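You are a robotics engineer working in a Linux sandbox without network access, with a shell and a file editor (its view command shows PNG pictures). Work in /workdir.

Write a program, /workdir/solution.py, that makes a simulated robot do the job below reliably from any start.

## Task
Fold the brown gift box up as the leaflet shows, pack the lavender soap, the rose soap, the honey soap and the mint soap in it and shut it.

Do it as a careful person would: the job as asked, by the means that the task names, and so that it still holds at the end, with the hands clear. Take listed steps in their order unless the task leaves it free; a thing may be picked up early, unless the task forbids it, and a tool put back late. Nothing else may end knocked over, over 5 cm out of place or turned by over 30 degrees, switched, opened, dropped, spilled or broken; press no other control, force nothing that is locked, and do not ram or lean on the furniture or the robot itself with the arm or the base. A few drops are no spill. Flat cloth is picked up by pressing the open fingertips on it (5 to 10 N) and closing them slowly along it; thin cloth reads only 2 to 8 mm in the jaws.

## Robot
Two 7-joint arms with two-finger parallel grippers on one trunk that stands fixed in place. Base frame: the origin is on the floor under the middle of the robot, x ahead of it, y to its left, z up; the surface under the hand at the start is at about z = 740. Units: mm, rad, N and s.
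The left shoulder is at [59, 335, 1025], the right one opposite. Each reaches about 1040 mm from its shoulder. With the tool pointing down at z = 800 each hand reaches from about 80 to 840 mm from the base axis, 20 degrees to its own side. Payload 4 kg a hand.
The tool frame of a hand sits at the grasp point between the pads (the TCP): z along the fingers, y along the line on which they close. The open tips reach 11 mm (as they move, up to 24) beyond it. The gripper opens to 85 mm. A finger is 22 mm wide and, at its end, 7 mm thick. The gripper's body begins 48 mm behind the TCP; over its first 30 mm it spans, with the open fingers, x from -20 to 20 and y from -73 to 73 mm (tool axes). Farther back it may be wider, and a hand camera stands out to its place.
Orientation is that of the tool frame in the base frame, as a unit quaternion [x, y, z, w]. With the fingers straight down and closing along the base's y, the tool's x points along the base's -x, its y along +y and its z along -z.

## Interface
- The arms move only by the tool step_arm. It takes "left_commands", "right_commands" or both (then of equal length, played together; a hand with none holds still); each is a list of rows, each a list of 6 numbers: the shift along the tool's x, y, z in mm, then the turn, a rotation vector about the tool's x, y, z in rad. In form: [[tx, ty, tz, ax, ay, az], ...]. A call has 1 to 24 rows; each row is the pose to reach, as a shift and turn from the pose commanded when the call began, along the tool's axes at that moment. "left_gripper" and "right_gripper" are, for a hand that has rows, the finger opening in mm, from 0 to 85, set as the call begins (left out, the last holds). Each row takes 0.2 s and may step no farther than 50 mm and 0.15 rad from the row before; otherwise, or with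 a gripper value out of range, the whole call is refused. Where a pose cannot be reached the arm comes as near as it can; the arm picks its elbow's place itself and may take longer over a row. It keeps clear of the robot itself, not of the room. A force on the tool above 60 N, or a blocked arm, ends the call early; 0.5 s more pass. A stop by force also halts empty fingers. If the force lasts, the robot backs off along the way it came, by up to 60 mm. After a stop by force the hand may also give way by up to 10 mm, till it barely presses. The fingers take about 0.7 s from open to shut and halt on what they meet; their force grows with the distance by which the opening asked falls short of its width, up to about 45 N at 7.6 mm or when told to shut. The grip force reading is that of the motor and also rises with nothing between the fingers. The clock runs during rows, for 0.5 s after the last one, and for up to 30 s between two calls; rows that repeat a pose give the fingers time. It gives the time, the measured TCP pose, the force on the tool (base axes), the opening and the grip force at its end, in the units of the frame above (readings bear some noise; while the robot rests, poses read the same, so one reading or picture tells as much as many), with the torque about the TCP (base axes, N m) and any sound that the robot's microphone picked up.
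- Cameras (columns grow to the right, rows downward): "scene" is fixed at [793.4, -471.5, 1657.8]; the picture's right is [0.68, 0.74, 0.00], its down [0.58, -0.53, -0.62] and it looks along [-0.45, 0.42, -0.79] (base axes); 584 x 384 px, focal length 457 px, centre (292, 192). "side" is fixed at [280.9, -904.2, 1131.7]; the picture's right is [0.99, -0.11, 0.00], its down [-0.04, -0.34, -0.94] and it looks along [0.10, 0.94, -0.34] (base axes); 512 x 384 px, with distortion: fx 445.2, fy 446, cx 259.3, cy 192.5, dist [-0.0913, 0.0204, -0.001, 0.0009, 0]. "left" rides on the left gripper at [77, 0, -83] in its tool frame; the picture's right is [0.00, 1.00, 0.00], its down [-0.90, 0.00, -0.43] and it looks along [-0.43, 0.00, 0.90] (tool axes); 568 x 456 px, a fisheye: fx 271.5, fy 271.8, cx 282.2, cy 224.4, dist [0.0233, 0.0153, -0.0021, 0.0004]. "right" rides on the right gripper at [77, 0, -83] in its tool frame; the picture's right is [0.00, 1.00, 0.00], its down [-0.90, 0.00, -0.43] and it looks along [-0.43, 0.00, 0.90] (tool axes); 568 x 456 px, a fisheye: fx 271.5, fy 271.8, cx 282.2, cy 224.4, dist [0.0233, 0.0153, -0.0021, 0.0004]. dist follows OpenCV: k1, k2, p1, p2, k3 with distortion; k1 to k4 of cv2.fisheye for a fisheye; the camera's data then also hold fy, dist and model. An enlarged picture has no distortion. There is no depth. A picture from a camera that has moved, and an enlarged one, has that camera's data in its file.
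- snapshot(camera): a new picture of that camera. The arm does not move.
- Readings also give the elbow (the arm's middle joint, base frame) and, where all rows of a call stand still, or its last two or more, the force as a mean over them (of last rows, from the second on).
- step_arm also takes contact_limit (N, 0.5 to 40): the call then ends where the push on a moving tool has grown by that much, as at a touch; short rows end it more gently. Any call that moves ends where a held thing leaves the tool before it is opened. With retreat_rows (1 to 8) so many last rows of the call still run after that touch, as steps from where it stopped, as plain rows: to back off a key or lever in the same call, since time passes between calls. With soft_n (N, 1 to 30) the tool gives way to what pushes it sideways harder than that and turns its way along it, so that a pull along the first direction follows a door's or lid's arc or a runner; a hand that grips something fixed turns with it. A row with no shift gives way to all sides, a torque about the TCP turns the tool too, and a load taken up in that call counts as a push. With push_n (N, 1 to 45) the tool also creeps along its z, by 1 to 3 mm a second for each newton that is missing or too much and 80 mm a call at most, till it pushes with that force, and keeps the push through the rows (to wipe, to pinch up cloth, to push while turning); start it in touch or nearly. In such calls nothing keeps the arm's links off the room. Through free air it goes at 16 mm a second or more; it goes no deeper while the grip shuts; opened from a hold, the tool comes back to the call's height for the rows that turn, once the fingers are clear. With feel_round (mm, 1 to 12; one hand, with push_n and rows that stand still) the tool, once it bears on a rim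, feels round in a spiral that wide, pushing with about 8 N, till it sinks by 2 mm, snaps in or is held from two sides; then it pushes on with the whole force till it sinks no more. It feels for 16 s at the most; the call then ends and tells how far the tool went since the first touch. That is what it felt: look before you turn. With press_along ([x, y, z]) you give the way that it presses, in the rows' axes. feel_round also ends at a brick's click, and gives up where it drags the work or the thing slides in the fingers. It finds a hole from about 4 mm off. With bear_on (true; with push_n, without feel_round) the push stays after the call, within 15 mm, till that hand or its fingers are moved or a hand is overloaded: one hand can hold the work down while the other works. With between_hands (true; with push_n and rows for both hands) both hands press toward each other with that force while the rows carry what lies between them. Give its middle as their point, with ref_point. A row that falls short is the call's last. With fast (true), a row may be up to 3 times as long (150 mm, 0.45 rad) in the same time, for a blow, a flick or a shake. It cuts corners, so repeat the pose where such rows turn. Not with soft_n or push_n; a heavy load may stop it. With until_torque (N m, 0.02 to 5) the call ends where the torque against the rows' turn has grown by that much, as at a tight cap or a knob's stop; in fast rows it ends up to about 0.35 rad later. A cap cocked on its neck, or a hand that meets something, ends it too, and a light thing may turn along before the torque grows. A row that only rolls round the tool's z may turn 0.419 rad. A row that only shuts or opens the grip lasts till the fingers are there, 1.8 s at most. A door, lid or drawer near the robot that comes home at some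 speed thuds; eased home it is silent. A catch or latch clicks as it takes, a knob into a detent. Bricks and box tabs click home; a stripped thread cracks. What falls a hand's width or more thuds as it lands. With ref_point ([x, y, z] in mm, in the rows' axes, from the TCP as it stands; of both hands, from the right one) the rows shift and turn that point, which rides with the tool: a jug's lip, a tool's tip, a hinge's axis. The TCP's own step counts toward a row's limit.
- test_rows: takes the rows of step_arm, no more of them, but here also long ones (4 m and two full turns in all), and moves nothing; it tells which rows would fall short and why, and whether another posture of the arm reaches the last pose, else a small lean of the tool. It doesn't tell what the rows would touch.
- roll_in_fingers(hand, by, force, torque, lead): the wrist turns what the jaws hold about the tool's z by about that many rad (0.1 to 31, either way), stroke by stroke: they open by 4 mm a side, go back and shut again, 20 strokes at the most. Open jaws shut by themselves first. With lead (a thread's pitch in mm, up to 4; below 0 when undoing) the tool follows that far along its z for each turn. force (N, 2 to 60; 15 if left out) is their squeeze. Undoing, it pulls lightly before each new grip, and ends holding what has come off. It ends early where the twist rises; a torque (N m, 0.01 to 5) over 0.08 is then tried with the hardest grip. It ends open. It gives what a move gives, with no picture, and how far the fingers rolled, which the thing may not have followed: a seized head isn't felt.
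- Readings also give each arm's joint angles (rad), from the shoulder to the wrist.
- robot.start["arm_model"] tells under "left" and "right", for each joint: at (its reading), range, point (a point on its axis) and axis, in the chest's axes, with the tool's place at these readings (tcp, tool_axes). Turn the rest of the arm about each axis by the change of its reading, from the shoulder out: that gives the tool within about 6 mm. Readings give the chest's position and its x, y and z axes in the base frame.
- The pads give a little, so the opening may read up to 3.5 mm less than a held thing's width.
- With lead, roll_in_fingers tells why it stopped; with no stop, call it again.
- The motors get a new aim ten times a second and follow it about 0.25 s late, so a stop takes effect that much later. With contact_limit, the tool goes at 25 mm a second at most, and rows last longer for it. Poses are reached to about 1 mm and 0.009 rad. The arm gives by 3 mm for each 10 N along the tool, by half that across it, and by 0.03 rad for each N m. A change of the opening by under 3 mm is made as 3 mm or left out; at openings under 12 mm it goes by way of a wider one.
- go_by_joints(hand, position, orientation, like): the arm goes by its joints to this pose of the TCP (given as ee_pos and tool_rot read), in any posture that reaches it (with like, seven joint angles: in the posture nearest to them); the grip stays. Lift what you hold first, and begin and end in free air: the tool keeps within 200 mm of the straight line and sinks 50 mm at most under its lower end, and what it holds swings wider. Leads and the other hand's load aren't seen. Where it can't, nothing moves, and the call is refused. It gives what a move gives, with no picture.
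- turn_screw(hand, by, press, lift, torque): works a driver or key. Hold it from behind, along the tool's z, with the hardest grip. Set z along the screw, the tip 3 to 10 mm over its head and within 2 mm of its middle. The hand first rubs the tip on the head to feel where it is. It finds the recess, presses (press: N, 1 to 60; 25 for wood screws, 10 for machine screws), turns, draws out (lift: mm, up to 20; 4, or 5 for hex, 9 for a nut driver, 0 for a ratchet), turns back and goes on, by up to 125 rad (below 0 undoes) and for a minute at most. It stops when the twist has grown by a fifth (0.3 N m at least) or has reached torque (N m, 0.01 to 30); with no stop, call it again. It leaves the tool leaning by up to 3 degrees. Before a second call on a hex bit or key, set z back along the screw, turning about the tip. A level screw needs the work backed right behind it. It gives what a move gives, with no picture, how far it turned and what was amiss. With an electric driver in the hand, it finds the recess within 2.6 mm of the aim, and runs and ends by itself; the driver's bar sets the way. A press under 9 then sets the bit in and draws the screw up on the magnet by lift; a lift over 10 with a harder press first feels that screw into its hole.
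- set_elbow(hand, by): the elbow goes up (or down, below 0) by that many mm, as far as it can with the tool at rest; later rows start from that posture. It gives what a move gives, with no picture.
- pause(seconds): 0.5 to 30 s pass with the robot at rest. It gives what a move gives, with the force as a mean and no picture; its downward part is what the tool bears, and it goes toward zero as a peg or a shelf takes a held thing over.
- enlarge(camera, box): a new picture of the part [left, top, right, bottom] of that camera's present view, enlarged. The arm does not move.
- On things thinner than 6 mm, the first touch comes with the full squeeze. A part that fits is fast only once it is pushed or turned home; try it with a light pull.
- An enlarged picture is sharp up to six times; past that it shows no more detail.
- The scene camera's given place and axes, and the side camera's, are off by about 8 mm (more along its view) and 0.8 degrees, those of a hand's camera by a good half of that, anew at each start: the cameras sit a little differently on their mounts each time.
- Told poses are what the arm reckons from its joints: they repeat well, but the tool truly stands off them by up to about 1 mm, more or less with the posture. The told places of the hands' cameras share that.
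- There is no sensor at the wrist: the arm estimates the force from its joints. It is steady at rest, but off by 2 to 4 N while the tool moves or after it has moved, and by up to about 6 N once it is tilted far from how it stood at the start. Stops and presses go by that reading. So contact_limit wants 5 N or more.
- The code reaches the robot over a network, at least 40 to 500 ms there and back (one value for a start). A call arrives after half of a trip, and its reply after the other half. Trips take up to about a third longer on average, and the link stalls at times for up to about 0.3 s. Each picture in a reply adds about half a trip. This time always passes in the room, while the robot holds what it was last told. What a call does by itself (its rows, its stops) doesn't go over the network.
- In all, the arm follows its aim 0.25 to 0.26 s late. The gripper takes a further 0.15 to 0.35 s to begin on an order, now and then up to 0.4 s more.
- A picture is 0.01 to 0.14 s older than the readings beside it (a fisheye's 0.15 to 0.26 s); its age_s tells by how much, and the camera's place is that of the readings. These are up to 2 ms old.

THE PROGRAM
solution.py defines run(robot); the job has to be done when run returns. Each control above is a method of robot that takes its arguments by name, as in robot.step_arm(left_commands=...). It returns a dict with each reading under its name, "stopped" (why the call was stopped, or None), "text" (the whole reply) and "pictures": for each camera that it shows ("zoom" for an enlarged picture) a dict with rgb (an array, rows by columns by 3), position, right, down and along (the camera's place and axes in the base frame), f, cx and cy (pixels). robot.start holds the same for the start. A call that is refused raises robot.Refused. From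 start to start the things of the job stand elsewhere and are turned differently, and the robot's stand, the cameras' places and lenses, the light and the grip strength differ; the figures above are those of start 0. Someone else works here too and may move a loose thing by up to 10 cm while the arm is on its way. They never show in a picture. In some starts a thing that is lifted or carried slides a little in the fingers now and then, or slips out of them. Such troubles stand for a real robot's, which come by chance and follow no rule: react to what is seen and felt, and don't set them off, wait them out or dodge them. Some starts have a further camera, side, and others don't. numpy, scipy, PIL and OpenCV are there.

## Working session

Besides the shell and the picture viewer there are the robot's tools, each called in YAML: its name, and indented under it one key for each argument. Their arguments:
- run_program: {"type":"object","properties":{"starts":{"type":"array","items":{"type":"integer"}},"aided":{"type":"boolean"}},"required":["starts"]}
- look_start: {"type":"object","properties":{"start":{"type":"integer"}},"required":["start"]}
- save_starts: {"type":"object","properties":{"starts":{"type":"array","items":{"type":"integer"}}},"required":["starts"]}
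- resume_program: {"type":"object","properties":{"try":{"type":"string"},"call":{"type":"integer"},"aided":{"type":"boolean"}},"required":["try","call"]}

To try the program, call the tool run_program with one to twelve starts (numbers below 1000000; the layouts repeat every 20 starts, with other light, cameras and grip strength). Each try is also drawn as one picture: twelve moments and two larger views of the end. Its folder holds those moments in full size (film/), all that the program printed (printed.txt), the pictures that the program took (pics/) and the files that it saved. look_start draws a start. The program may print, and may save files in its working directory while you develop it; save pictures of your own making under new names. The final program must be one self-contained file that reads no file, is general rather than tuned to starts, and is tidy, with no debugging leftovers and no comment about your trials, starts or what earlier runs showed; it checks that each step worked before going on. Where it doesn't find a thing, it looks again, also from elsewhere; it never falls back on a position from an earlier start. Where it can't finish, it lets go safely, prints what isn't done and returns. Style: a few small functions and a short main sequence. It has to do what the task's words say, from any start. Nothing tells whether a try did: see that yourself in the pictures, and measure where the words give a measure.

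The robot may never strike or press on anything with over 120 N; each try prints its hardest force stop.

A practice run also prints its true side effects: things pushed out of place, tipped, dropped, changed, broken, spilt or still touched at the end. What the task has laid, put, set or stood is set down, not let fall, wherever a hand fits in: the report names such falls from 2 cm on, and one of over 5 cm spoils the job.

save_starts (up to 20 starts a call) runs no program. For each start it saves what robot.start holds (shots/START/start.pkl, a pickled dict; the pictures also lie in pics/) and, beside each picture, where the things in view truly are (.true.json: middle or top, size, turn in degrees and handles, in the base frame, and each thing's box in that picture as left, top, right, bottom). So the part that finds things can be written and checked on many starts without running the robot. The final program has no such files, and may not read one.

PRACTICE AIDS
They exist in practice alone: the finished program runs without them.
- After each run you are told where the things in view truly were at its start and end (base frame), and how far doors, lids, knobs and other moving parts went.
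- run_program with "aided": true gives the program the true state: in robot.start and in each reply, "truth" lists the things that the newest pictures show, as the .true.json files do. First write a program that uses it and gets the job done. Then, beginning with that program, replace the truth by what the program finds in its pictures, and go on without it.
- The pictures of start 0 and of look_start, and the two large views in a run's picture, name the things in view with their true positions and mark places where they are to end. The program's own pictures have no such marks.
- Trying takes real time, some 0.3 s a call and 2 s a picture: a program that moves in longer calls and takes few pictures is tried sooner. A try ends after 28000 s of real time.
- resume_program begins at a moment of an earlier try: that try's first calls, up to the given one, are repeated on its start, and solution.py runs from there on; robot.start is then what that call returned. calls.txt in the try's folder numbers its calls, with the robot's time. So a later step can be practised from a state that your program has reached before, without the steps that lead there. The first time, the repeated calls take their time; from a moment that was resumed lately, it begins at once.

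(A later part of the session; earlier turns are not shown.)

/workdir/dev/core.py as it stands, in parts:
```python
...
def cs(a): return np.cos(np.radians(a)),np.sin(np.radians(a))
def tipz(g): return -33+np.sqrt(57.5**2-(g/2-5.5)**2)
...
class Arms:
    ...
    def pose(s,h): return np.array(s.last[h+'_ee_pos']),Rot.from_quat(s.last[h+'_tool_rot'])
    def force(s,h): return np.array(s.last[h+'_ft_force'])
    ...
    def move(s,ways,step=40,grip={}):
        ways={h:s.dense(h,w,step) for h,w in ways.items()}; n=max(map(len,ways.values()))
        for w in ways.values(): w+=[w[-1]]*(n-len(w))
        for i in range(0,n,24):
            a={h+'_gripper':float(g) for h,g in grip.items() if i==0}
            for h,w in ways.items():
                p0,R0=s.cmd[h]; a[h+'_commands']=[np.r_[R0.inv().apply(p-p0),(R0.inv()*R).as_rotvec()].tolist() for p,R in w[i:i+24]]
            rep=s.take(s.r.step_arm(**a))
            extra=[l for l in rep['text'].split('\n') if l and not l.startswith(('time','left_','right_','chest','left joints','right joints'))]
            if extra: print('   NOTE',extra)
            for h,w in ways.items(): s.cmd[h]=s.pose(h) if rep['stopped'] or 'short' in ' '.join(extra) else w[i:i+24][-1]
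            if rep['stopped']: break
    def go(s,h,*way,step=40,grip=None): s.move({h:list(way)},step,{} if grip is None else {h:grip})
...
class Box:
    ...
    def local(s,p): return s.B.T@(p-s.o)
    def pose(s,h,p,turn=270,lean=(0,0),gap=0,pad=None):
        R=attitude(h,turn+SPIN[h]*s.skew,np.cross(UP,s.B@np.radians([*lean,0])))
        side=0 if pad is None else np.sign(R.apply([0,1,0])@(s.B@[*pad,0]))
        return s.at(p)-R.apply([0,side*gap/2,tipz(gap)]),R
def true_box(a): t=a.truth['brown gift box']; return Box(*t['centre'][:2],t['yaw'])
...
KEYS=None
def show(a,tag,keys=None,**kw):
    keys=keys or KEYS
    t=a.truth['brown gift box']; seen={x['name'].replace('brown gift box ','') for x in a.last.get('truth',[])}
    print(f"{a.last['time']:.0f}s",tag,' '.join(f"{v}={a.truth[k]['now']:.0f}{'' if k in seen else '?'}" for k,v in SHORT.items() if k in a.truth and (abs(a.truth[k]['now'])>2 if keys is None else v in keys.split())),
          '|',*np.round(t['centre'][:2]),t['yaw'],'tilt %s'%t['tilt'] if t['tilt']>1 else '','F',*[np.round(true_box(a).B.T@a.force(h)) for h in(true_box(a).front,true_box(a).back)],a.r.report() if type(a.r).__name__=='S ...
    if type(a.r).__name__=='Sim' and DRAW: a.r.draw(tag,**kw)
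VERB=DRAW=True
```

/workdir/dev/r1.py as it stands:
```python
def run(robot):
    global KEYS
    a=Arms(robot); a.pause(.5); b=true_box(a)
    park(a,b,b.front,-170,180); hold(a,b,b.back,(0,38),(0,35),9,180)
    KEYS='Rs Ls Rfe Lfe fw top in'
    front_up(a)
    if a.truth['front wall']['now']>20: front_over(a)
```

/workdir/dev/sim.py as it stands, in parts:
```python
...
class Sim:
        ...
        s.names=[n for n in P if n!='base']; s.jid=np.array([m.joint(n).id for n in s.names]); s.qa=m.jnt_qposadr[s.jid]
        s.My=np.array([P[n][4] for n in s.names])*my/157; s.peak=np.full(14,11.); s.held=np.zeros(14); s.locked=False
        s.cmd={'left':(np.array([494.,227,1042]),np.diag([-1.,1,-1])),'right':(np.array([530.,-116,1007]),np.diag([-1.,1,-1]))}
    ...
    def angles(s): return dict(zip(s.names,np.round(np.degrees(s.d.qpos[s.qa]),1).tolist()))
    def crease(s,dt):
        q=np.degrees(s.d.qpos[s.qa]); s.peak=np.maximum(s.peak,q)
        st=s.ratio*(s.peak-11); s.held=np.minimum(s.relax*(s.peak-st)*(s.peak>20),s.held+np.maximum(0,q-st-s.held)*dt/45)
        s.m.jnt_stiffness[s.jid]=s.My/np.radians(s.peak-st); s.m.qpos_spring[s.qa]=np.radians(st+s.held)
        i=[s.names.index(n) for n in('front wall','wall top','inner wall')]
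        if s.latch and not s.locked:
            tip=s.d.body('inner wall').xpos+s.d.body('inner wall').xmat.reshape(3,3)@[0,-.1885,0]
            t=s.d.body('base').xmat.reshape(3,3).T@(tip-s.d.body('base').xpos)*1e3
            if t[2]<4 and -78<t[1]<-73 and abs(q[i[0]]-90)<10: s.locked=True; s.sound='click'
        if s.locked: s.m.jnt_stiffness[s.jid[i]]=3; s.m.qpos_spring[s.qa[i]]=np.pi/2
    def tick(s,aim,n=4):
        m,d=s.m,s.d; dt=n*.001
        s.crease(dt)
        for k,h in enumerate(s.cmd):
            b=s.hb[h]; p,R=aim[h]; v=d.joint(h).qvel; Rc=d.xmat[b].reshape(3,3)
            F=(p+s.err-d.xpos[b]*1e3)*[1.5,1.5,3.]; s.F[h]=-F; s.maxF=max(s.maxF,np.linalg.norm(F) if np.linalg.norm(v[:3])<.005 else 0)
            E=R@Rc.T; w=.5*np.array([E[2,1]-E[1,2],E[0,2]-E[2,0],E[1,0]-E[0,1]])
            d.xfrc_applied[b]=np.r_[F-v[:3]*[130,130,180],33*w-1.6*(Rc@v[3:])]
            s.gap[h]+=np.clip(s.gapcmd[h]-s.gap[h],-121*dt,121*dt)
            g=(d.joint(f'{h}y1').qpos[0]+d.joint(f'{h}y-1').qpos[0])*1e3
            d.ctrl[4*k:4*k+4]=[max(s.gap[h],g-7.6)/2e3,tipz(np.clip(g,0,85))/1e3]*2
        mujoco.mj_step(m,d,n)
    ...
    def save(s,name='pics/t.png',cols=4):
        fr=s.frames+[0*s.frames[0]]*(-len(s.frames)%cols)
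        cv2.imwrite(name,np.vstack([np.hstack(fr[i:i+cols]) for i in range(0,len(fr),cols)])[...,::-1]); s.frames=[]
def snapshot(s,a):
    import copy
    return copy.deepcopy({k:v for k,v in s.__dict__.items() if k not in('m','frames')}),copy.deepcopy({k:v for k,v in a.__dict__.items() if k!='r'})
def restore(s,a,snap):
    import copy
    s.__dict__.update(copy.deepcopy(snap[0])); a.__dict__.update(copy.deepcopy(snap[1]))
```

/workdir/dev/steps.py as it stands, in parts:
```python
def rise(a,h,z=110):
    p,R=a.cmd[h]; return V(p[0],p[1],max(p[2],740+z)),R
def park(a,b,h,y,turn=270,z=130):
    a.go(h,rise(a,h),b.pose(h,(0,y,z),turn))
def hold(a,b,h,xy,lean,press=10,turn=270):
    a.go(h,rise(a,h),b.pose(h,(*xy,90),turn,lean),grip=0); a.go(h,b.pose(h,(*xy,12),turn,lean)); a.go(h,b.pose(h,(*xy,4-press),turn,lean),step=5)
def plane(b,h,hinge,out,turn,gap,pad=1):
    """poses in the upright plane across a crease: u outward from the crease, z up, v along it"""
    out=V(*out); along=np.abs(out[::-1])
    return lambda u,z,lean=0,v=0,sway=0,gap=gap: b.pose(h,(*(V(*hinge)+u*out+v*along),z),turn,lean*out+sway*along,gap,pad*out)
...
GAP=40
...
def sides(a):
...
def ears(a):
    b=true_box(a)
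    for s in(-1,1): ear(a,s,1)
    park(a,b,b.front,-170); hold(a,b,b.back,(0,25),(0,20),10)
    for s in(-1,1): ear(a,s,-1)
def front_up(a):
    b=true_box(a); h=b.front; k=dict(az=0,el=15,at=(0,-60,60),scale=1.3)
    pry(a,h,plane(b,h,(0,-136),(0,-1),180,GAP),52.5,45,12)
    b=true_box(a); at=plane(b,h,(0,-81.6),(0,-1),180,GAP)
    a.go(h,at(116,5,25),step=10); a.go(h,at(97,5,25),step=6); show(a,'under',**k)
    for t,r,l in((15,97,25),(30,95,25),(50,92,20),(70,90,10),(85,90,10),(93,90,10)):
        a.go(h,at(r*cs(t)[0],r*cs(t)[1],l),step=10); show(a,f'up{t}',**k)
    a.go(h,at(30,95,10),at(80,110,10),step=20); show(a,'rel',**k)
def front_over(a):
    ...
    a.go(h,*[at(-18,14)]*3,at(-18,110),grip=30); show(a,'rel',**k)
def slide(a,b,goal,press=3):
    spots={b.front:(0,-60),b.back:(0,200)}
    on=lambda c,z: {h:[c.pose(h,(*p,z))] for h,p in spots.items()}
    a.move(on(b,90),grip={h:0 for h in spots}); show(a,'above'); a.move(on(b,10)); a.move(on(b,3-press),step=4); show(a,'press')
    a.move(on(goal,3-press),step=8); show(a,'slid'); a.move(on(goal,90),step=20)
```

View /workdir/runs/020_start0/film.png

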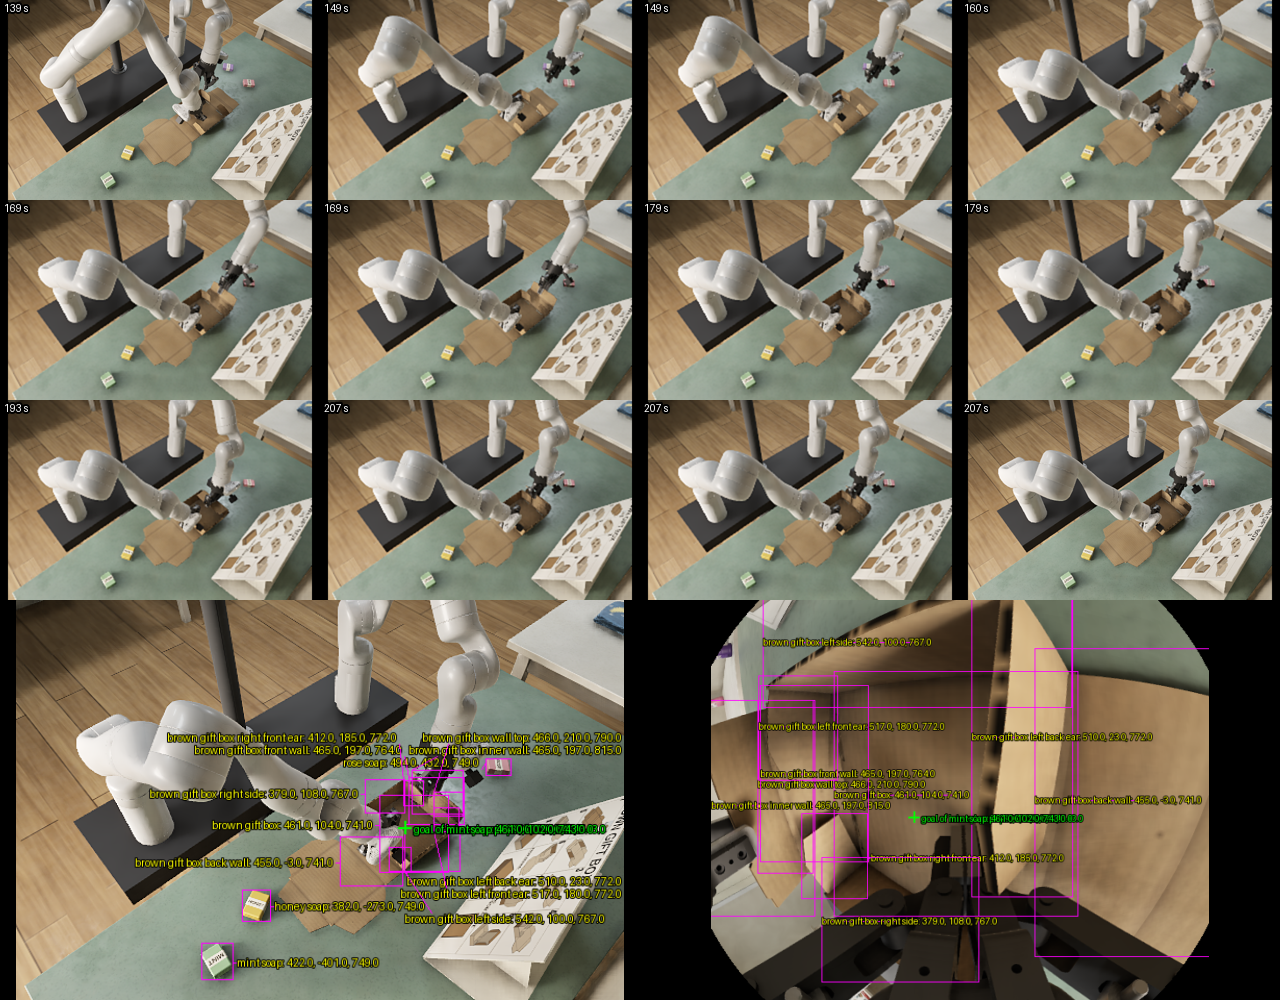

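```bash
cd /workdir
python3 - <<'E'
s=open('dev/sim.py').read()
s=s.replace("s.m.jnt_stiffness[s.jid]=s.My/np.radians(s.peak-st)","s.m.jnt_stiffness[s.jid]=s.My*(.68+.32*np.exp(-np.maximum(0,s.peak-15)/10))/np.radians(s.peak-st)")
s=s.replace("st=s.ratio*(s.peak-11);","st=s.ratio*(s.peak-15);").replace("np.full(14,11.)","np.full(14,15.)").replace("my=0.22","my=0.26")
s=s.replace("[1.5,1.5,3.]","[1.3,1.8,3.3]")
open('dev/sim.py','w').write(s)
E
cat > dev/t1.py <<'E'
import time,pickle
from sim import *
exec(open('dev/core.py').read()); exec(open('dev/steps.py').read())
t=time.time(); r=Sim(ratio=.54); a=Arms(r); b=true_box(a); VERB=False
a.move({b.front:[b.pose(b.front,(0,-120,200))],b.back:[b.pose(b.back,(0,160,200))]})
DRAW=False; sides(a); ears(a); b=true_box(a)
park(a,b,b.front,-170,180); hold(a,b,b.back,(0,38),(0,35),9,180); KEYS='Rs Ls Rfe Lfe fw top in'; pickle.dump(snapshot(r,a),open('dev/s2.pkl','wb'))
front_up(a); pickle.dump(snapshot(r,a),open('dev/s3.pkl','wb')); front_over(a)
E
python3 dev/t1.py | sed 's/|.*F /F /' | tail -21
```

```text
120s pinch Rs=89 Ls=75 Rfe=168 Lfe=90 Rbe=91 Lbe=91 F [-0. -0.  0.] [ 0. -1. 41.] 
121s ear Rs=75 Ls=75 Rfe=92 Lfe=90 Rbe=91 Lbe=91 F [-0. -0. -0.] [ 0. -1. 41.] 
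137s bite Rs=75 Ls=75 Rfe=90 Lfe=90 fw=0 top=-0 in=-0 F [  0. -17.   7.] [-0.  3. 34.] 
140s lift Rs=75 Ls=75 Rfe=90 Lfe=90 fw=-0 top=33 in=11 F [  0. -14.   9.] [-0.  6. 34.] 
144s under Rs=75 Ls=75 Rfe=90 Lfe=90 fw=2 top=14 in=2 F [ 0. -2.  0.] [-0.  5. 34.] 
145s up15 Rs=75 Ls=75 Rfe=90 Lfe=90 fw=6 top=21 in=4 F [-0. -2. -0.] [ 0.  4. 34.] 
147s up30 Rs=75 Ls=75 Rfe=90 Lfe=90 fw=12 top=30 in=8 F [-0. -3. -1.] [ 0.  4. 34.] 
148s up50 Rs=75 Ls=75 Rfe=90 Lfe=90 fw=27 top=39 in=8 F [ 0. -3.  0.] [ 0.  4. 34.] 
149s up70 Rs=75 Ls=75 Rfe=90 Lfe=90 fw=53 top=33 in=6 F [-0. -2.  1.] [ 0.  4. 34.] 
151s up85 Rs=75 Ls=75 Rfe=90 Lfe=90 fw=69 top=32 in=5 F [-0. -2.  1.] [ 0.  3. 34.] 
152s up93 Rs=75 Ls=75 Rfe=90 Lfe=90 fw=77 top=32 in=5 F [-0. -2.  1.] [ 0.  3. 34.] 
153s rel Rs=75 Ls=75 Rfe=90 Lfe=90 fw=36 top=18 in=0 F [ 0.  0. -0.] [ 0.  3. 34.] 
157s up Rs=75 Ls=75 Rfe=90 Lfe=90 fw=73 top=37 in=5 F [-0. -1.  1.] [ 0.  3. 34.] 
159s top Rs=77 Ls=77 Rfe=102 Lfe=102 fw=92 top=42 in=6 F [-0. -1.  3.] [ 0.  2. 34.] 
161s flat Rs=86 Ls=86 Rfe=112 Lfe=112 fw=91 top=78 in=9 F [-0. -1.  7.] [ 0.  2. 34.] 
162s down Rs=91 Ls=91 Rfe=106 Lfe=106 fw=87 top=93 in=8 F [-0. -3. 44.] [ 0.  2. 34.] 
164s down Rs=92 Ls=92 Rfe=105 Lfe=105 fw=86 top=92 in=12 F [ -0.  -1. 109.] [ 0.  2. 33.] 
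165s pinch22 24.5 Rs=92 Ls=92 Rfe=104 Lfe=104 fw=85 top=94 in=10 F [ -0.   6. 120.] [ 0.  2. 33.] 
166s pinch14 17.9 Rs=92 Ls=92 Rfe=104 Lfe=104 fw=85 top=98 in=4 F [ -0.   1. 122.] [ 0.  2. 33.] 
168s pinch8 13.5 Rs=91 Ls=91 Rfe=104 Lfe=104 fw=85 top=98 in=2 F [ -0.  -3. 123.] [ 0.  2. 33.] 
170s rel Rs=75 Ls=75 Rfe=95 Lfe=95 fw=51 top=56 in=0 F [-0. -0. -0.] [ 0.  2. 33.] 
```

```bash
cd /workdir; python3 - <<'E'
s=open('dev/core.py').read()
s=s.replace("""gap=0,pad=None):
        R=""","""gap=0,pad=None,corner=None):
        R=""").replace("return s.at(p)-R.apply([0,side*gap/2,tipz(gap)]),R","""edge=0 if corner is None else np.sign(R.apply([1,0,0])@(s.B@[*corner,0]))
        return s.at(p)-R.apply([11*edge,side*gap/2,tipz(gap)]),R""")
open('dev/core.py','w').write(s)
s=open('dev/steps.py').read()
i=s.index('def front_up(a)'); j=s.index('def slide')
s=s[:i]+'''K=dict(az=0,el=15,at=(0,-60,60),scale=1.3)
def front_up(a,bite=9):
    b=true_box(a); h=b.front; L=107; hand=-1 if b.flip else 1
    def at(u,z,lean,roll=0,yaw=0,c=1): return b.pose(h,(11*c,-81.6-u,z),180+SPIN[h]*hand*yaw,(-roll,-lean),GAP,(0,-1),(c,0))
    a.go(h,rise(a,h),at(L+12,90,10,0,12),grip=GAP); a.go(h,at(L+12,12,10,0,12)); a.go(h,at(L+12,-2,10,0,12),step=5)
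    k=dict(az=-50,el=10,at=(0,-180,20),scale=3)
    a.go(h,at(L-bite,-2,10,0,12),step=5); show(a,'bite',**k)
    a.go(h,at(L-bite,4,12,0,12),at(L-bite,12,20,27,16),step=4); show(a,'roll',**k)
    a.go(h,at(L-bite+3,12,25,27,-5),step=4); show(a,'yaw',**k)
    a.go(h,at(L-9,6,28,0,0),step=4); show(a,'level',**k)
    for t,r,l in((15,99,28),(30,97,28),(50,95,20),(70,92,10),(85,92,10)):
        a.go(h,at(r*cs(t)[0],r*cs(t)[1],l),step=10); show(a,f'up{t}',**K)
'''+s[j:]
open('dev/steps.py','w').write(s)
E
cat > dev/t2.py <<'E'
import time,pickle
from sim import *
exec(open('dev/core.py').read()); exec(open('dev/steps.py').read())
r=Sim(); a=Arms(r); restore(r,a,pickle.load(open('dev/s2.pkl','rb'))); b=true_box(a)
KEYS='Rs Ls Rfe Lfe fw top in'
front_up(a); r.frames=r.frames[:4]; r.save()
E
python3 dev/t2.py | sed 's/|.*F /F /; s/.right:pad>base.: [0-9]*,\?//' | cut -c1-260
```

```text
137s bite Rs=75 Ls=75 Rfe=90 Lfe=90 fw=-0 top=-0 in=-0 F [  0. -13.  11.] [-0.  2. 33.] touch {'left:pad>base': 27, 'right:pad>table': 14, 'right:pad>right side': 18, 'right:pad>left side': 17, 'right:back>left back ear': 10, 'right:pad>left back ear': 2, 'rig
139s roll Rs=75 Ls=75 Rfe=90 Lfe=90 fw=2 top=4 in=3 F [  1. -11.   2.] [ 0.  3. 34.] touch {'left:pad>table': 11,  'left:pad>inner wall': 13} clear 99 
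141s yaw Rs=75 Ls=75 Rfe=90 Lfe=90 fw=3 top=3 in=2 F [ 1. -8.  0.] [ 0.  3. 34.] touch {'left:pad>table': 5,  'left:pad>inner wall': 10} clear 99 
142s level Rs=75 Ls=75 Rfe=90 Lfe=90 fw=4 top=3 in=3 F [-0. -5. -0.] [ 0.  3. 34.] touch { 'left:pad>inner wall': 9} clear 99 
143s up15 Rs=75 Ls=75 Rfe=90 Lfe=90 fw=10 top=7 in=6 F [-0. -4. -1.] [ 0.  3. 34.] touch { 'left:pad>inner wall': 2} clear 99 
144s up30 Rs=75 Ls=75 Rfe=90 Lfe=90 fw=25 top=7 in=7 F [-0. -3. -0.] [ 0.  3. 34.] touch { 'left:pad>inner wall': 3} clear 99 
146s up50 Rs=75 Ls=75 Rfe=90 Lfe=90 fw=46 top=6 in=5 F [-0. -2. -0.] [ 0.  3. 34.] touch { 'left:pad>inner wall': 2} clear 99 
147s up70 Rs=75 Ls=75 Rfe=90 Lfe=90 fw=66 top=5 in=5 F [-0. -2.  0.] [ 0.  3. 34.] touch { 'left:pad>inner wall': 2} clear 97 
148s up85 Rs=75 Ls=75 Rfe=90 Lfe=90 fw=81 top=4 in=4 F [-0. -2.  0.] [ 0.  2. 34.] touch { 'left:pad>inner wall': 1} clear 76 
```

View /workdir/pics/t.png

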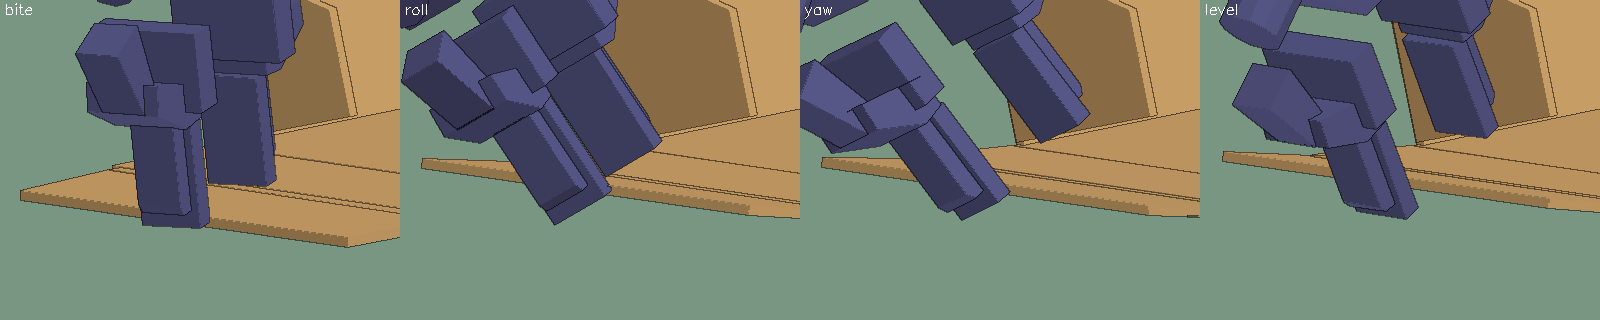

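```bash
cd /workdir; cat >> dev/sim.py <<'E'
def preset(r,peaks,held=True):
    for n,p in peaks.items():
        for i,k in enumerate(r.names):
            if k.replace('right ','').replace('left ','')==n:
                r.peak[i]=p; st=r.ratio*(p-15); r.held[i]=r.relax*(p-st)*(1 if held and n in('side','lid wing','lid flap') else .2); r.d.qpos[r.qa[i]]=np.radians(st+r.held[i])
    mujoco.mj_forward(r.m,r.d)
def place(r,a,h,pose,gap):
    p,R=pose; r.cmd[h]=(p,R.as_matrix()); a.cmd[h]=pose; r.gap[h]=r.gapcmd[h]=gap
    r.d.joint(h).qpos[:]=np.r_[(p+r.err)/1e3,R.as_quat(scalar_first=True)]
    for k in(1,-1): r.d.joint(f'{h}y{k}').qpos=gap/2e3; r.d.joint(f'{h}z{k}').qpos=tipz(gap)/1e3
    mujoco.mj_forward(r.m,r.d)
def random_sim(seed,**kw):
    g=np.random.default_rng(seed); u=g.uniform
    k=dict(ratio=u(.47,.62),my=u(.18,.32),mu=u(.45,.8),mu_card=u(.3,.6),mu_table=u(.4,.55),err=(u(-2,2),u(-2,2),u(-1,1)),centre=(450,60),yaw=180); k.update(kw)
    r=Sim(**k); r.My*=u(.93,1.07,14); r.desc=' '.join(f'{a}={np.round(k[a],2)}' for a in('ratio','my','mu','mu_card','err')); return r
E
cat > dev/t3.py <<'E'
import sys,multiprocessing as mp
from sim import *
exec(open('dev/core.py').read()); exec(open('dev/steps.py').read())
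PATH=eval(sys.argv[1]); EAR=float(sys.argv[2]); G=45
def trial(seed):
    r=random_sim(seed); a=Arms(r); b=true_box(a); preset(r,{'side':133,'front ear':EAR,'back ear':168,'front wall':82})
    h=b.front; at=plane(b,h,(0,-81.6),(0,-1),180,G,-1)
    place(r,a,b.back,b.pose(b.back,(0,38,6),180,(0,35)),0); place(r,a,h,at(115,55),G); a.go(b.back,b.pose(b.back,(0,38,-5),180,(0,35)),step=10)
    log=[]
    def note():
        q=r.angles(); log.append('%2.0f/%3.0f/%2.0f/%2.0f/%2.0f'%tuple(q[k] for k in('right side','right front ear','front wall','wall top','inner wall')))
    note(); a.go(h,at(90,58),at(62,76),at(30,88),step=12)
    for seg in PATH: a.go(h,*[at(*p) for p in seg],step=6); note()
    for g in(30,18,8):
        a.go(h,*[at(-3.4-g/2,14,gap=g)]*2,grip=g)
    note()
    F=max([v for k,v in r.touch.items() if k.startswith(h)])
    return f"{seed} {'OK ' if r.locked else 'BAD'} F{F:3} "+' | '.join(log)+f" clr {r.clear:.0f}"
with mp.Pool(2) as p:
    for l in p.imap(trial,range(int(sys.argv[3]))): print(l)
E
time python3 dev/t3.py "[[(0,92),(-15,90),(-28,80)],[(-22,68),(-22,58)],[(-25,40)],[(-27,18)]]" 168 10
```

```text
   NOTE ['sound: click']
   NOTE ['sound: click']
   NOTE ['sound: click']
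   NOTE ['sound: click']
   NOTE ['sound: click']
   NOTE ['sound: click']
   NOTE ['sound: click']
0 OK  F  9 80/ 90/38/-0/-0 | 78/102/93/39/ 8 | 85/100/89/73/ 7 | 91/ 95/90/99/14 | 90/ 90/89/98/50 | 89/ 90/90/90/90 clr 50
1 OK  F 26 78/ 87/38/-0/-0 | 76/103/93/35/ 9 | 84/101/89/71/ 9 | 92/104/90/91/12 | 89/ 90/88/87/64 | 89/ 90/90/90/90 clr 50
2 OK  F 27 74/ 81/35/-0/-0 | 77/ 97/86/54/ 8 | 88/ 93/69/95/ 8 | 92/102/73/74/42 | 88/ 90/88/84/66 | 89/ 90/90/90/90 clr 47
3 BAD F 10 72/ 77/33/-0/-0 | 72/ 92/87/ 9/56 | 80/ 87/77/ 8/94 | 89/ 89/84/ 9/120 | 88/ 90/90/12/135 | 89/ 90/90/59/121 clr 48
4 OK  F 23 84/ 96/42/-0/-0 | 83/102/92/41/ 8 | 86/ 98/77/88/ 8 | 92/102/80/92/16 | 89/ 90/88/94/57 | 89/ 90/90/90/90 clr 48
5 OK  F 11 82/ 93/40/-0/-0 | 80/103/92/40/ 9 | 86/ 98/87/78/ 9 | 91/ 97/90/92/24 | 90/ 90/89/97/51 | 89/ 90/90/90/90 clr 50
6 BAD F 15 78/ 87/38/-0/-0 | 77/102/93/10/42 | 79/ 90/84/ 9/90 | 84/ 90/90/10/119 | 87/ 90/90/18/130 | 88/ 90/90/59/120 clr 48
7 OK  F 11 79/ 89/39/-0/-0 | 77/103/93/39/ 8 | 85/ 96/84/78/ 8 | 91/ 96/87/96/14 | 90/ 90/89/98/47 | 89/ 90/90/90/90 clr 49
8 BAD F 14 75/ 83/36/-0/-0 | 75/100/93/12/41 | 78/ 88/85/10/84 | 83/ 90/89/13/112 | 85/ 90/89/33/114 | 88/ 90/90/59/120 clr 47
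9 OK  F 11 83/ 95/41/-0/-0 | 82/102/92/38/ 9 | 85/ 98/87/74/ 8 | 91/ 99/90/83/35 | 89/ 90/88/94/56 | 89/ 90/90/90/90 clr 50
real	0m13.086s
user	0m25.308s
sys	0m0.071s
```

```bash
cd /workdir; sed -i 's/r.My\*=u(.93,1.07,14)/r.My*=u(.9,1.1,14)/' dev/sim.py; sed -i "s/            if extra: print('   NOTE',extra)/            if extra and type(s.r).__name__!='Sim': print('   NOTE',extra)/" dev/core.py
sed -i 's/at(90,58),at(62,76),at(30,88),step=12/at(90,58),at(62,74),at(30,78),step=12/' dev/t3.py
python3 dev/t3.py "[[(12,70),(0,68),(-12,68)],[(-25,72),(-22,58)],[(-27,40)],[(-29,18)]]" 168 14;  python3 dev/t3.py "[[(12,70),(0,68),(-12,68)],[(-28,76),(-28,58)],[(-30,40)],[(-30,18)]]" 152 14
```

```text
0 OK  F  9 80/ 90/38/-0/-0 | 74/106/94/27/ 7 | 84/104/89/74/ 7 | 91/ 98/90/95/15 | 90/ 90/89/98/48 | 89/ 90/90/90/90 clr 48
1 BAD F 67 78/ 87/38/-0/-0 | 75/106/94/ 7/34 | 75/105/94/ 9/68 | 78/108/94/13/73 | 81/111/93/32/61 | 88/ 90/90/59/120 clr 49
2 OK  F 41 74/ 81/35/-0/-0 | 77/ 94/64/85/ 7 | 88/ 95/69/96/ 8 | 92/108/73/84/28 | 92/108/91/39/81 | 89/ 90/90/90/90 clr 44
3 BAD F 22 72/ 77/33/-0/-0 | 71/ 92/66/ 8/89 | 82/ 89/73/ 8/99 | 89/ 89/82/ 8/120 | 88/ 90/90/ 8/135 | 89/ 90/90/58/121 clr 46
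4 OK  F 16 84/ 96/42/-0/-0 | 82/106/92/30/ 6 | 85/100/88/77/ 7 | 92/100/90/93/14 | 90/ 90/89/98/49 | 89/ 90/90/90/90 clr 48
5 OK  F 56 82/ 93/40/-0/-0 | 77/107/94/26/ 8 | 83/110/91/71/ 8 | 92/110/90/89/ 9 | 92/110/91/84/19 | 89/ 90/90/90/90 clr 52
6 BAD F 12 78/ 87/38/-0/-0 | 76/105/94/ 8/40 | 78/ 93/91/ 9/83 | 82/ 91/90/13/110 | 86/ 90/90/29/118 | 88/ 90/90/60/120 clr 47
7 BAD F 61 79/ 89/39/-0/-0 | 71/108/96/23/ 8 | 74/126/94/64/ 7 | 81/136/93/76/ 6 | 84/139/92/86/-3 | 92/143/90/98/-6 clr 57
8 BAD F 24 75/ 83/36/-0/-0 | 75/ 85/74/10/79 | 77/ 88/83/ 8/84 | 82/ 90/90/12/108 | 84/ 90/89/32/110 | 88/ 90/90/59/120 clr 45
9 OK  F 16 83/ 95/41/-0/-0 | 80/105/93/27/ 9 | 84/100/87/74/ 9 | 91/103/90/88/18 | 90/ 90/88/86/62 | 89/ 90/89/90/90 clr 48
10 OK  F  9 84/ 97/42/-0/-0 | 82/106/92/28/ 8 | 85/ 99/87/74/ 9 | 91/ 98/90/86/31 | 90/ 90/89/97/51 | 89/ 90/90/90/90 clr 48
11 BAD F 14 72/ 78/33/-0/-0 | 74/ 87/67/10/87 | 82/ 86/73/10/96 | 88/ 89/83/10/116 | 86/ 90/90/10/130 | 88/ 90/90/59/120 clr 46
12 OK  F 13 74/ 81/35/-0/-0 | 75/ 96/80/64/ 6 | 85/ 99/82/81/10 | 91/ 97/86/92/18 | 90/ 90/89/98/49 | 89/ 90/90/90/90 clr 48
13 OK  F 17 83/ 95/41/-0/-0 | 79/107/93/28/ 7 | 85/101/90/74/ 8 | 91/100/90/93/13 | 90/ 90/89/98/49 | 89/ 90/90/90/90 clr 48
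0 OK  F  8 80/ 80/39/-0/-0 | 76/106/94/28/ 6 | 86/ 94/88/77/ 7 | 90/ 90/90/100/14 | 90/ 90/89/98/47 | 89/ 90/90/90/90 clr 46
1 BAD F 22 78/ 78/38/-0/-0 | 76/105/94/ 8/34 | 78/ 94/91/ 9/80 | 82/ 91/90/12/107 | 84/ 90/89/32/110 | 88/ 90/90/60/120 clr 44
2 OK  F 38 74/ 73/35/-0/-0 | 79/ 90/64/85/ 8 | 88/ 88/73/93/ 8 | 90/ 89/74/84/29 | 90/ 89/75/73/45 | 89/ 90/90/90/90 clr 44
3 BAD F 20 72/ 69/33/-0/-0 | 70/ 94/67/ 8/88 | 80/ 89/78/ 8/95 | 87/ 89/85/ 8/117 | 87/ 90/90/10/132 | 88/ 90/90/58/121 clr 45
4 OK  F  9 84/ 86/42/-0/-0 | 83/104/92/31/ 6 | 87/ 91/85/82/ 7 | 90/ 90/88/99/18 | 90/ 90/89/98/48 | 89/ 90/90/90/90 clr 47
5 OK  F  9 82/ 84/40/-0/-0 | 79/107/93/27/ 8 | 86/ 96/90/75/ 9 | 90/ 90/90/100/14 | 90/ 90/89/98/48 | 89/ 90/90/90/90 clr 47
6 BAD F 15 78/ 78/38/-0/-0 | 76/104/93/ 8/41 | 78/ 91/90/ 9/84 | 82/ 91/90/14/104 | 84/ 90/89/33/110 | 88/ 90/90/60/120 clr 44
7 OK  F 14 79/ 80/39/-0/-0 | 74/108/95/26/ 8 | 83/114/92/71/ 8 | 90/ 90/90/99/11 | 90/ 90/89/98/44 | 89/ 90/90/90/90 clr 47
8 BAD F 43 75/ 74/36/-0/-0 | 74/ 84/73/10/80 | 76/ 93/86/ 7/81 | 80/102/92/ 8/89 | 85/ 90/90/19/121 | 88/ 90/90/58/121 clr 43
9 OK  F  9 83/ 85/41/-0/-0 | 81/105/92/28/ 8 | 86/ 93/87/76/ 9 | 91/ 92/89/99/16 | 90/ 90/89/98/48 | 89/ 90/89/90/90 clr 47
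10 OK  F 10 84/ 87/42/-0/-0 | 83/104/92/30/ 8 | 86/ 92/86/77/10 | 90/ 90/89/99/16 | 90/ 90/89/97/49 | 89/ 90/90/90/90 clr 47
11 BAD F 14 72/ 70/33/-0/-0 | 76/ 83/67/10/87 | 80/ 87/79/10/93 | 86/ 89/85/10/114 | 86/ 90/90/10/129 | 88/ 90/90/59/120 clr 45
12 OK  F 12 74/ 73/35/-0/-0 | 75/ 95/80/64/ 6 | 86/ 93/80/84/10 | 90/ 90/86/92/26 | 90/ 90/89/97/48 | 89/ 90/90/90/90 clr 45
13 OK  F  7 83/ 85/41/-0/-0 | 81/106/92/29/ 7 | 87/ 94/88/78/ 8 | 90/ 90/90/100/14 | 90/ 90/89/98/48 | 89/ 90/90/90/90 clr 47
```

```bash
cd /workdir; python3 - <<'E'
s=open('dev/steps.py').read()
s=s.replace("c=1): return b.pose(h,(11*c,-81.6-u,z),180+SPIN[h]*hand*yaw,(-roll,-lean),GAP,(0,-1),(c,0))","c=-1): return b.pose(h,(11*c,-81.6-u,z),180-SPIN[h]*hand*yaw,(roll,-lean),GAP,(0,-1),(c,0))")
s=s.replace("""show(a,f'up{t}',**K)
""","""show(a,f'up{t}',**K)
    a.go(h,at(40,88,10),at(105,70,10),step=20); show(a,'rel',**K)
def front_over(a):
    b=true_box(a); h=b.front; G=45; at=plane(b,h,(0,-81.6),(0,-1),180,G,-1)
    a.go(h,at(70,115),at(115,100),at(115,55),grip=G)
    a.go(h,at(90,58),at(62,76),at(30,88),step=12); show(a,'up',**K)
    for seg in [[(0,90),(-15,88)],[(-30,80)],[(-27,68),(-27,58)],[(-29,40)],[(-30,18)]]:
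        a.go(h,*[at(*p) for p in seg],step=6); show(a,str(seg[-1]),**K)
        if np.linalg.norm(a.force(h))>25: return
    for g in(30,18,13,8):
        a.go(h,*[at(-3.4-g/2,14,gap=g)]*2,grip=g); show(a,f'pinch{g} {a.last[h+"_finger_gap"]:.1f}',**K)
    a.go(h,*[at(-18,14,gap=30)]*3,grip=30); show(a,'open',**K)
""")
open('dev/steps.py','w').write(s)
E
sed -i 's/^front_up(a); r.frames=r.frames\[:4\]; r.save()/DRAW=False; VERB=False; front_up(a); front_over(a)/' dev/t2.py; python3 dev/t2.py | sed 's/|.*F /F /' | cut -c1-100 | sed -n '2,4p;9,30p'; cat dev/core.py dev/steps.py dev/r1.py > solution.py
```

```text
139s roll Rs=75 Ls=75 Rfe=90 Lfe=90 fw=2 top=4 in=3 F [ -1. -11.   2.] [-0.  3. 34.] 
141s yaw Rs=75 Ls=75 Rfe=90 Lfe=90 fw=4 top=3 in=2 F [-1. -7.  0.] [-0.  3. 34.] 
142s level Rs=75 Ls=75 Rfe=90 Lfe=90 fw=5 top=3 in=3 F [ 1. -5. -0.] [-0.  3. 34.] 
148s up85 Rs=75 Ls=75 Rfe=90 Lfe=90 fw=81 top=4 in=4 F [-0. -2.  0.] [ 0.  2. 34.] 
150s rel Rs=75 Ls=75 Rfe=90 Lfe=90 fw=39 top=-0 in=-0 F [0. 0. 0.] [ 0.  2. 34.] 
154s up Rs=75 Ls=75 Rfe=90 Lfe=90 fw=77 top=5 in=4 F [-0. -1.  0.] [ 0.  2. 33.] 
157s (-15, 88) Rs=71 Ls=71 Rfe=106 Lfe=106 fw=95 top=12 in=10 F [-0. -4.  2.] [ 0.  2. 33.] 
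158s (-30, 80) Rs=67 Ls=67 Rfe=111 Lfe=111 fw=96 top=33 in=9 F [-0. -3.  3.] [ 0.  2. 33.] 
160s (-27, 58) Rs=83 Ls=83 Rfe=114 Lfe=114 fw=91 top=72 in=8 F [-0.  1.  6.] [ 0.  2. 33.] 
161s (-29, 40) Rs=92 Ls=92 Rfe=115 Lfe=115 fw=91 top=88 in=10 F [-0. -2. 34.] [ 0.  2. 33.] 
```

```bash
cd /workdir; sed -i 's/r.My\*=u(.9,1.1,14)/r.My*=u(.98,1.02,14)/' dev/sim.py; sed -i "s/at(90,58),at(62,74),at(30,78),step=12/at(90,58),at(62,76),at(30,88),step=12/; s/'side':133/'side':128/; s/G=45/G=55/" dev/t3.py
for P in "[[(0,90),(-15,90),(-36,80),(-40,70)],[(-24,60)],[(-22,46)],[(-27,30),(-30,18)]]" "[[(0,90),(-15,90),(-36,80)],[(-15,72),(-18,58)],[(-22,40)],[(-30,18)]]"; do python3 dev/t3.py "$P" 160 12; done
```

```text
0 OK  F 10 76/ 85/38/-0/-0 | 78/112/93/58/ 9 | 85/ 94/76/85/ 8 | 90/ 93/74/93/14 | 89/ 90/88/93/53 | 89/ 90/90/90/90 clr 45
1 BAD F 45 74/ 82/38/-0/-0 | 74/115/94/53/10 | 81/103/78/80/10 | 90/104/76/95/11 | 92/104/86/40/81 | 92/101/91/37/95 clr 47
2 OK  F 11 71/ 77/35/-0/-0 | 80/109/91/61/10 | 87/ 90/70/90/10 | 90/ 89/71/73/44 | 89/ 90/88/88/59 | 89/ 90/90/90/90 clr 44
3 BAD F 16 68/ 73/33/-0/-0 | 73/108/94/11/62 | 79/ 88/78/10/91 | 87/ 89/80/10/110 | 87/ 90/90/10/132 | 88/ 90/90/59/120 clr 45
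4 OK  F 29 80/ 91/42/-0/-0 | 81/105/92/60/ 9 | 86/ 94/71/90/ 8 | 90/ 99/71/91/18 | 89/ 90/88/86/63 | 89/ 90/90/90/90 clr 44
5 OK  F 19 78/ 88/40/-0/-0 | 80/108/92/59/ 9 | 86/ 91/73/88/ 9 | 90/ 95/72/94/14 | 89/ 90/88/87/60 | 89/ 90/90/90/90 clr 45
6 BAD F 10 75/ 83/38/-0/-0 | 75/104/93/12/60 | 80/ 87/76/11/91 | 88/ 89/78/10/110 | 87/ 90/90/10/133 | 89/ 90/90/59/120 clr 45
7 OK  F 14 76/ 85/39/-0/-0 | 76/114/94/56/ 9 | 84/ 96/76/84/ 9 | 90/ 93/74/94/13 | 89/ 90/88/92/51 | 89/ 90/90/90/90 clr 46
8 OK  F 14 72/ 78/36/-0/-0 | 78/111/93/57/10 | 84/ 95/74/84/11 | 90/ 91/72/94/15 | 89/ 90/88/86/60 | 89/ 90/90/90/90 clr 45
9 OK  F 22 79/ 90/41/-0/-0 | 80/106/92/57/ 9 | 85/ 92/72/87/ 9 | 90/ 94/71/91/19 | 88/ 90/88/79/69 | 89/ 90/90/90/90 clr 45
10 OK  F 19 81/ 92/42/-0/-0 | 81/105/92/58/ 9 | 85/ 95/72/88/ 9 | 90/ 96/71/84/29 | 89/ 90/88/84/63 | 89/ 90/90/90/90 clr 45
11 OK  F 11 69/ 74/34/-0/-0 | 78/111/92/59/11 | 86/ 93/71/89/11 | 90/ 89/71/75/40 | 89/ 90/88/88/57 | 89/ 90/90/90/90 clr 44
0 OK  F 53 76/ 85/38/-0/-0 | 74/108/94/43/ 9 | 82/109/92/67/ 7 | 92/107/90/92/ 7 | 92/106/91/88/14 | 89/ 90/90/90/90 clr 51
1 BAD F 62 74/ 82/38/-0/-0 | 73/108/94/40/10 | 80/108/92/61/ 8 | 84/111/92/70/13 | 87/112/91/82/ 7 | 92/113/90/97/-2 clr 55
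2 OK  F 37 71/ 77/35/-0/-0 | 75/107/93/47/ 9 | 87/ 97/66/95/10 | 92/105/71/76/39 | 88/ 90/88/82/65 | 89/ 90/90/90/90 clr 46
3 BAD F 19 68/ 73/33/-0/-0 | 70/104/94/11/47 | 82/ 87/72/10/97 | 90/ 89/81/ 9/118 | 87/ 90/90/10/132 | 88/ 90/90/59/120 clr 47
4 BAD F 60 80/ 91/42/-0/-0 | 78/103/93/45/ 9 | 86/ 97/70/92/ 8 | 92/113/74/90/20 | 92/114/75/91/18 | 92/113/84/30/85 clr 54
5 OK  F 21 78/ 88/40/-0/-0 | 77/105/93/45/ 9 | 84/102/90/71/ 8 | 91/100/90/94/12 | 90/ 90/89/98/48 | 89/ 90/90/90/90 clr 49
6 BAD F 11 75/ 83/38/-0/-0 | 72/104/94/13/43 | 78/ 95/91/12/77 | 83/ 91/90/17/109 | 86/ 90/90/21/124 | 88/ 90/90/60/120 clr 47
7 OK  F 17 76/ 85/39/-0/-0 | 74/108/94/42/ 9 | 83/103/89/70/ 8 | 91/ 99/90/95/12 | 90/ 90/89/98/44 | 89/ 90/90/90/90 clr 49
8 BAD F 61 72/ 78/36/-0/-0 | 76/105/93/45/10 | 82/106/91/65/ 9 | 86/109/91/77/11 | 90/110/91/85/10 | 92/107/91/77/32 clr 53
9 OK  F 38 79/ 90/41/-0/-0 | 77/103/93/43/ 9 | 83/103/90/67/ 8 | 91/103/90/92/10 | 89/ 90/88/88/60 | 89/ 90/89/90/90 clr 50
10 OK  F 13 81/ 92/42/-0/-0 | 78/102/92/44/ 9 | 84/100/89/70/ 8 | 91/ 98/90/95/14 | 90/ 90/89/97/48 | 89/ 90/90/90/90 clr 49
11 OK  F 26 69/ 74/34/-0/-0 | 74/109/93/46/10 | 86/ 99/68/92/10 | 92/103/72/78/37 | 88/ 90/88/84/62 | 89/ 90/90/90/90 clr 48
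```

```bash
cd /workdir; sed -i "s/place(r,a,h,at(115,55),G)/place(r,a,h,at(112,34,25),G)/; s/note(); a.go(h,at(90,58),at(62,76),at(30,88),step=12)/note(); a.go(h,*[at(94*cs(t)[0]+13,94*cs(t)[1],l) for t,l in((25,25),(40,25),(55,15),(70,5),(85,0))],step=12); note()/" dev/t3.py
for P in "[[(0,92),(-15,90),(-36,80)],[(-25,70),(-25,56)],[(-27,40)],[(-30,18)]]" "[[(0,92),(-15,90),(-36,82),(-40,72)],[(-28,66),(-28,56)],[(-30,40)],[(-30,18)]]"; do python3 dev/t3.py "$P" 138 14; done
```

```text
0 OK  F  6 76/ 72/38/-0/-0 | 74/ 87/81/ 5/ 4 | 76/105/93/43/ 9 | 87/ 94/87/79/ 8 | 90/ 90/90/99/16 | 90/ 90/89/98/48 | 89/ 90/90/90/90 clr 48
1 OK  F  8 74/ 70/38/-0/-0 | 71/ 86/80/ 5/ 4 | 75/106/94/40/10 | 86/ 96/86/78/10 | 91/ 94/89/99/15 | 90/ 90/89/97/49 | 89/ 90/89/90/90 clr 48
2 OK  F  7 71/ 65/35/-0/-0 | 68/ 86/82/ 5/ 4 | 66/116/97/40/ 9 | 88/ 93/78/90/ 9 | 90/ 89/84/85/37 | 90/ 90/89/97/48 | 89/ 90/90/90/90 clr 48
3 OK  F 14 68/ 62/33/-0/-0 | 64/ 85/81/ 5/ 5 | 66/115/97/38/10 | 86/105/81/85/10 | 91/102/85/66/52 | 88/ 90/88/84/63 | 89/ 90/90/90/90 clr 48
4 OK  F 11 80/ 78/42/-0/-0 | 79/ 88/81/ 5/ 4 | 79/101/92/46/ 9 | 89/ 89/72/94/ 9 | 91/ 89/80/72/52 | 90/ 90/88/95/52 | 89/ 90/90/90/90 clr 46
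5 OK  F 10 78/ 75/40/-0/-0 | 77/ 87/81/ 5/ 4 | 78/102/92/46/10 | 88/ 89/77/90/ 9 | 90/ 89/83/80/43 | 90/ 90/89/97/48 | 89/ 90/90/90/90 clr 48
6 OK  F  9 75/ 70/38/-0/-0 | 72/ 86/81/ 5/ 4 | 75/106/94/43/10 | 87/ 91/84/83/ 9 | 90/ 90/88/98/21 | 90/ 90/89/97/49 | 89/ 90/90/90/90 clr 48
7 OK  F 10 76/ 72/39/-0/-0 | 74/ 87/82/ 5/ 4 | 76/105/93/44/ 9 | 88/ 88/75/90/ 9 | 90/ 89/80/77/43 | 90/ 90/89/97/45 | 89/ 90/90/90/90 clr 47
8 OK  F  8 72/ 67/36/-0/-0 | 68/ 86/81/ 5/ 5 | 73/109/95/40/10 | 86/100/87/77/10 | 90/ 90/89/100/14 | 90/ 90/88/97/48 | 89/ 90/90/90/90 clr 48
9 OK  F  7 79/ 76/41/-0/-0 | 77/ 87/80/ 5/ 5 | 79/101/92/44/10 | 87/ 89/79/86/10 | 90/ 89/82/78/45 | 90/ 90/89/97/49 | 89/ 90/89/90/90 clr 48
10 OK  F  9 81/ 78/42/-0/-0 | 79/ 88/81/ 5/ 4 | 79/100/92/45/ 9 | 88/ 88/72/92/ 9 | 90/ 89/79/69/54 | 89/ 90/88/93/54 | 89/ 90/90/90/90 clr 47
11 OK  F  8 69/ 63/34/-0/-0 | 66/ 86/82/ 5/ 4 | 63/118/98/37/10 | 87/ 99/84/84/ 9 | 90/ 90/88/98/18 | 90/ 90/89/97/46 | 89/ 90/90/90/90 clr 49
12 OK  F  8 71/ 65/35/-0/-0 | 68/ 86/81/ 5/ 4 | 68/113/96/37/10 | 86/104/88/79/ 9 | 90/ 90/90/100/14 | 90/ 90/89/98/48 | 89/ 90/90/90/90 clr 48
13 OK  F 11 79/ 76/41/-0/-0 | 78/ 87/81/ 5/ 4 | 79/102/92/46/ 9 | 89/ 89/74/93/ 9 | 90/ 89/81/73/50 | 90/ 90/88/96/50 | 89/ 90/90/90/90 clr 47
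0 OK  F  6 76/ 72/38/-0/-0 | 74/ 87/81/ 5/ 4 | 79/106/92/56/ 9 | 88/ 89/78/88/ 9 | 90/ 89/84/86/34 | 90/ 90/89/97/48 | 89/ 90/90/90/90 clr 45
1 BAD F 46 74/ 70/38/-0/-0 | 71/ 86/80/ 5/ 4 | 75/112/94/51/10 | 84/106/81/82/10 | 92/108/83/92/12 | 92/108/90/39/80 | 92/103/91/38/90 clr 46
2 OK  F  6 71/ 65/35/-0/-0 | 68/ 86/82/ 5/ 4 | 69/122/96/52/ 9 | 88/ 94/78/90/ 9 | 90/ 89/85/88/32 | 90/ 90/89/97/47 | 89/ 90/90/90/90 clr 45
3 BAD F 59 68/ 62/33/-0/-0 | 64/ 85/81/ 5/ 5 | 67/123/97/49/10 | 83/121/82/83/10 | 92/126/84/92/ 9 | 92/126/84/89/12 | 92/126/84/89/12 clr 47
4 OK  F 10 80/ 78/42/-0/-0 | 79/ 88/81/ 5/ 4 | 83/ 99/91/58/ 9 | 89/ 89/73/94/ 9 | 90/ 89/80/74/49 | 90/ 90/89/97/50 | 89/ 90/90/90/90 clr 44
5 OK  F  9 78/ 75/40/-0/-0 | 77/ 87/81/ 5/ 4 | 82/102/92/58/10 | 88/ 89/75/92/ 9 | 90/ 89/81/77/45 | 90/ 90/89/97/48 | 89/ 90/90/90/90 clr 45
6 OK  F  7 75/ 70/38/-0/-0 | 72/ 86/81/ 5/ 4 | 78/109/93/55/10 | 88/ 89/76/90/ 9 | 90/ 89/82/77/46 | 90/ 90/88/95/51 | 89/ 90/90/90/90 clr 45
7 OK  F  9 76/ 72/39/-0/-0 | 74/ 87/82/ 5/ 4 | 79/107/92/56/ 9 | 88/ 88/76/89/ 9 | 90/ 89/81/80/38 | 90/ 90/89/98/44 | 89/ 90/90/90/90 clr 45
8 BAD F 53 72/ 67/36/-0/-0 | 68/ 86/81/ 5/ 5 | 72/116/95/50/10 | 83/111/83/81/10 | 92/114/84/91/11 | 92/114/90/43/70 | 92/110/91/38/79 clr 47
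9 OK  F  9 79/ 76/41/-0/-0 | 77/ 87/80/ 5/ 5 | 81/102/92/56/10 | 88/ 88/75/89/10 | 90/ 89/79/69/53 | 89/ 90/88/91/56 | 89/ 90/89/90/90 clr 46
10 OK  F  9 81/ 78/42/-0/-0 | 79/ 88/81/ 5/ 4 | 83/ 99/91/57/ 9 | 88/ 88/73/92/ 9 | 90/ 89/80/72/50 | 89/ 90/88/94/53 | 89/ 90/90/90/90 clr 44
11 OK  F  8 69/ 63/34/-0/-0 | 66/ 86/82/ 5/ 4 | 65/125/97/49/10 | 87/104/81/87/ 9 | 90/ 90/87/96/20 | 90/ 90/89/97/46 | 89/ 90/90/90/90 clr 45
12 OK  F  9 71/ 65/35/-0/-0 | 68/ 86/81/ 5/ 4 | 67/122/97/48/ 9 | 86/107/83/84/ 9 | 90/ 90/88/98/17 | 90/ 90/89/97/48 | 89/ 90/90/90/90 clr 46
13 OK  F 10 79/ 76/41/-0/-0 | 78/ 87/81/ 5/ 4 | 82/101/91/58/ 9 | 89/ 89/74/92/ 9 | 90/ 89/81/75/47 | 90/ 90/89/97/49 | 89/ 90/90/90/90 clr 45
```

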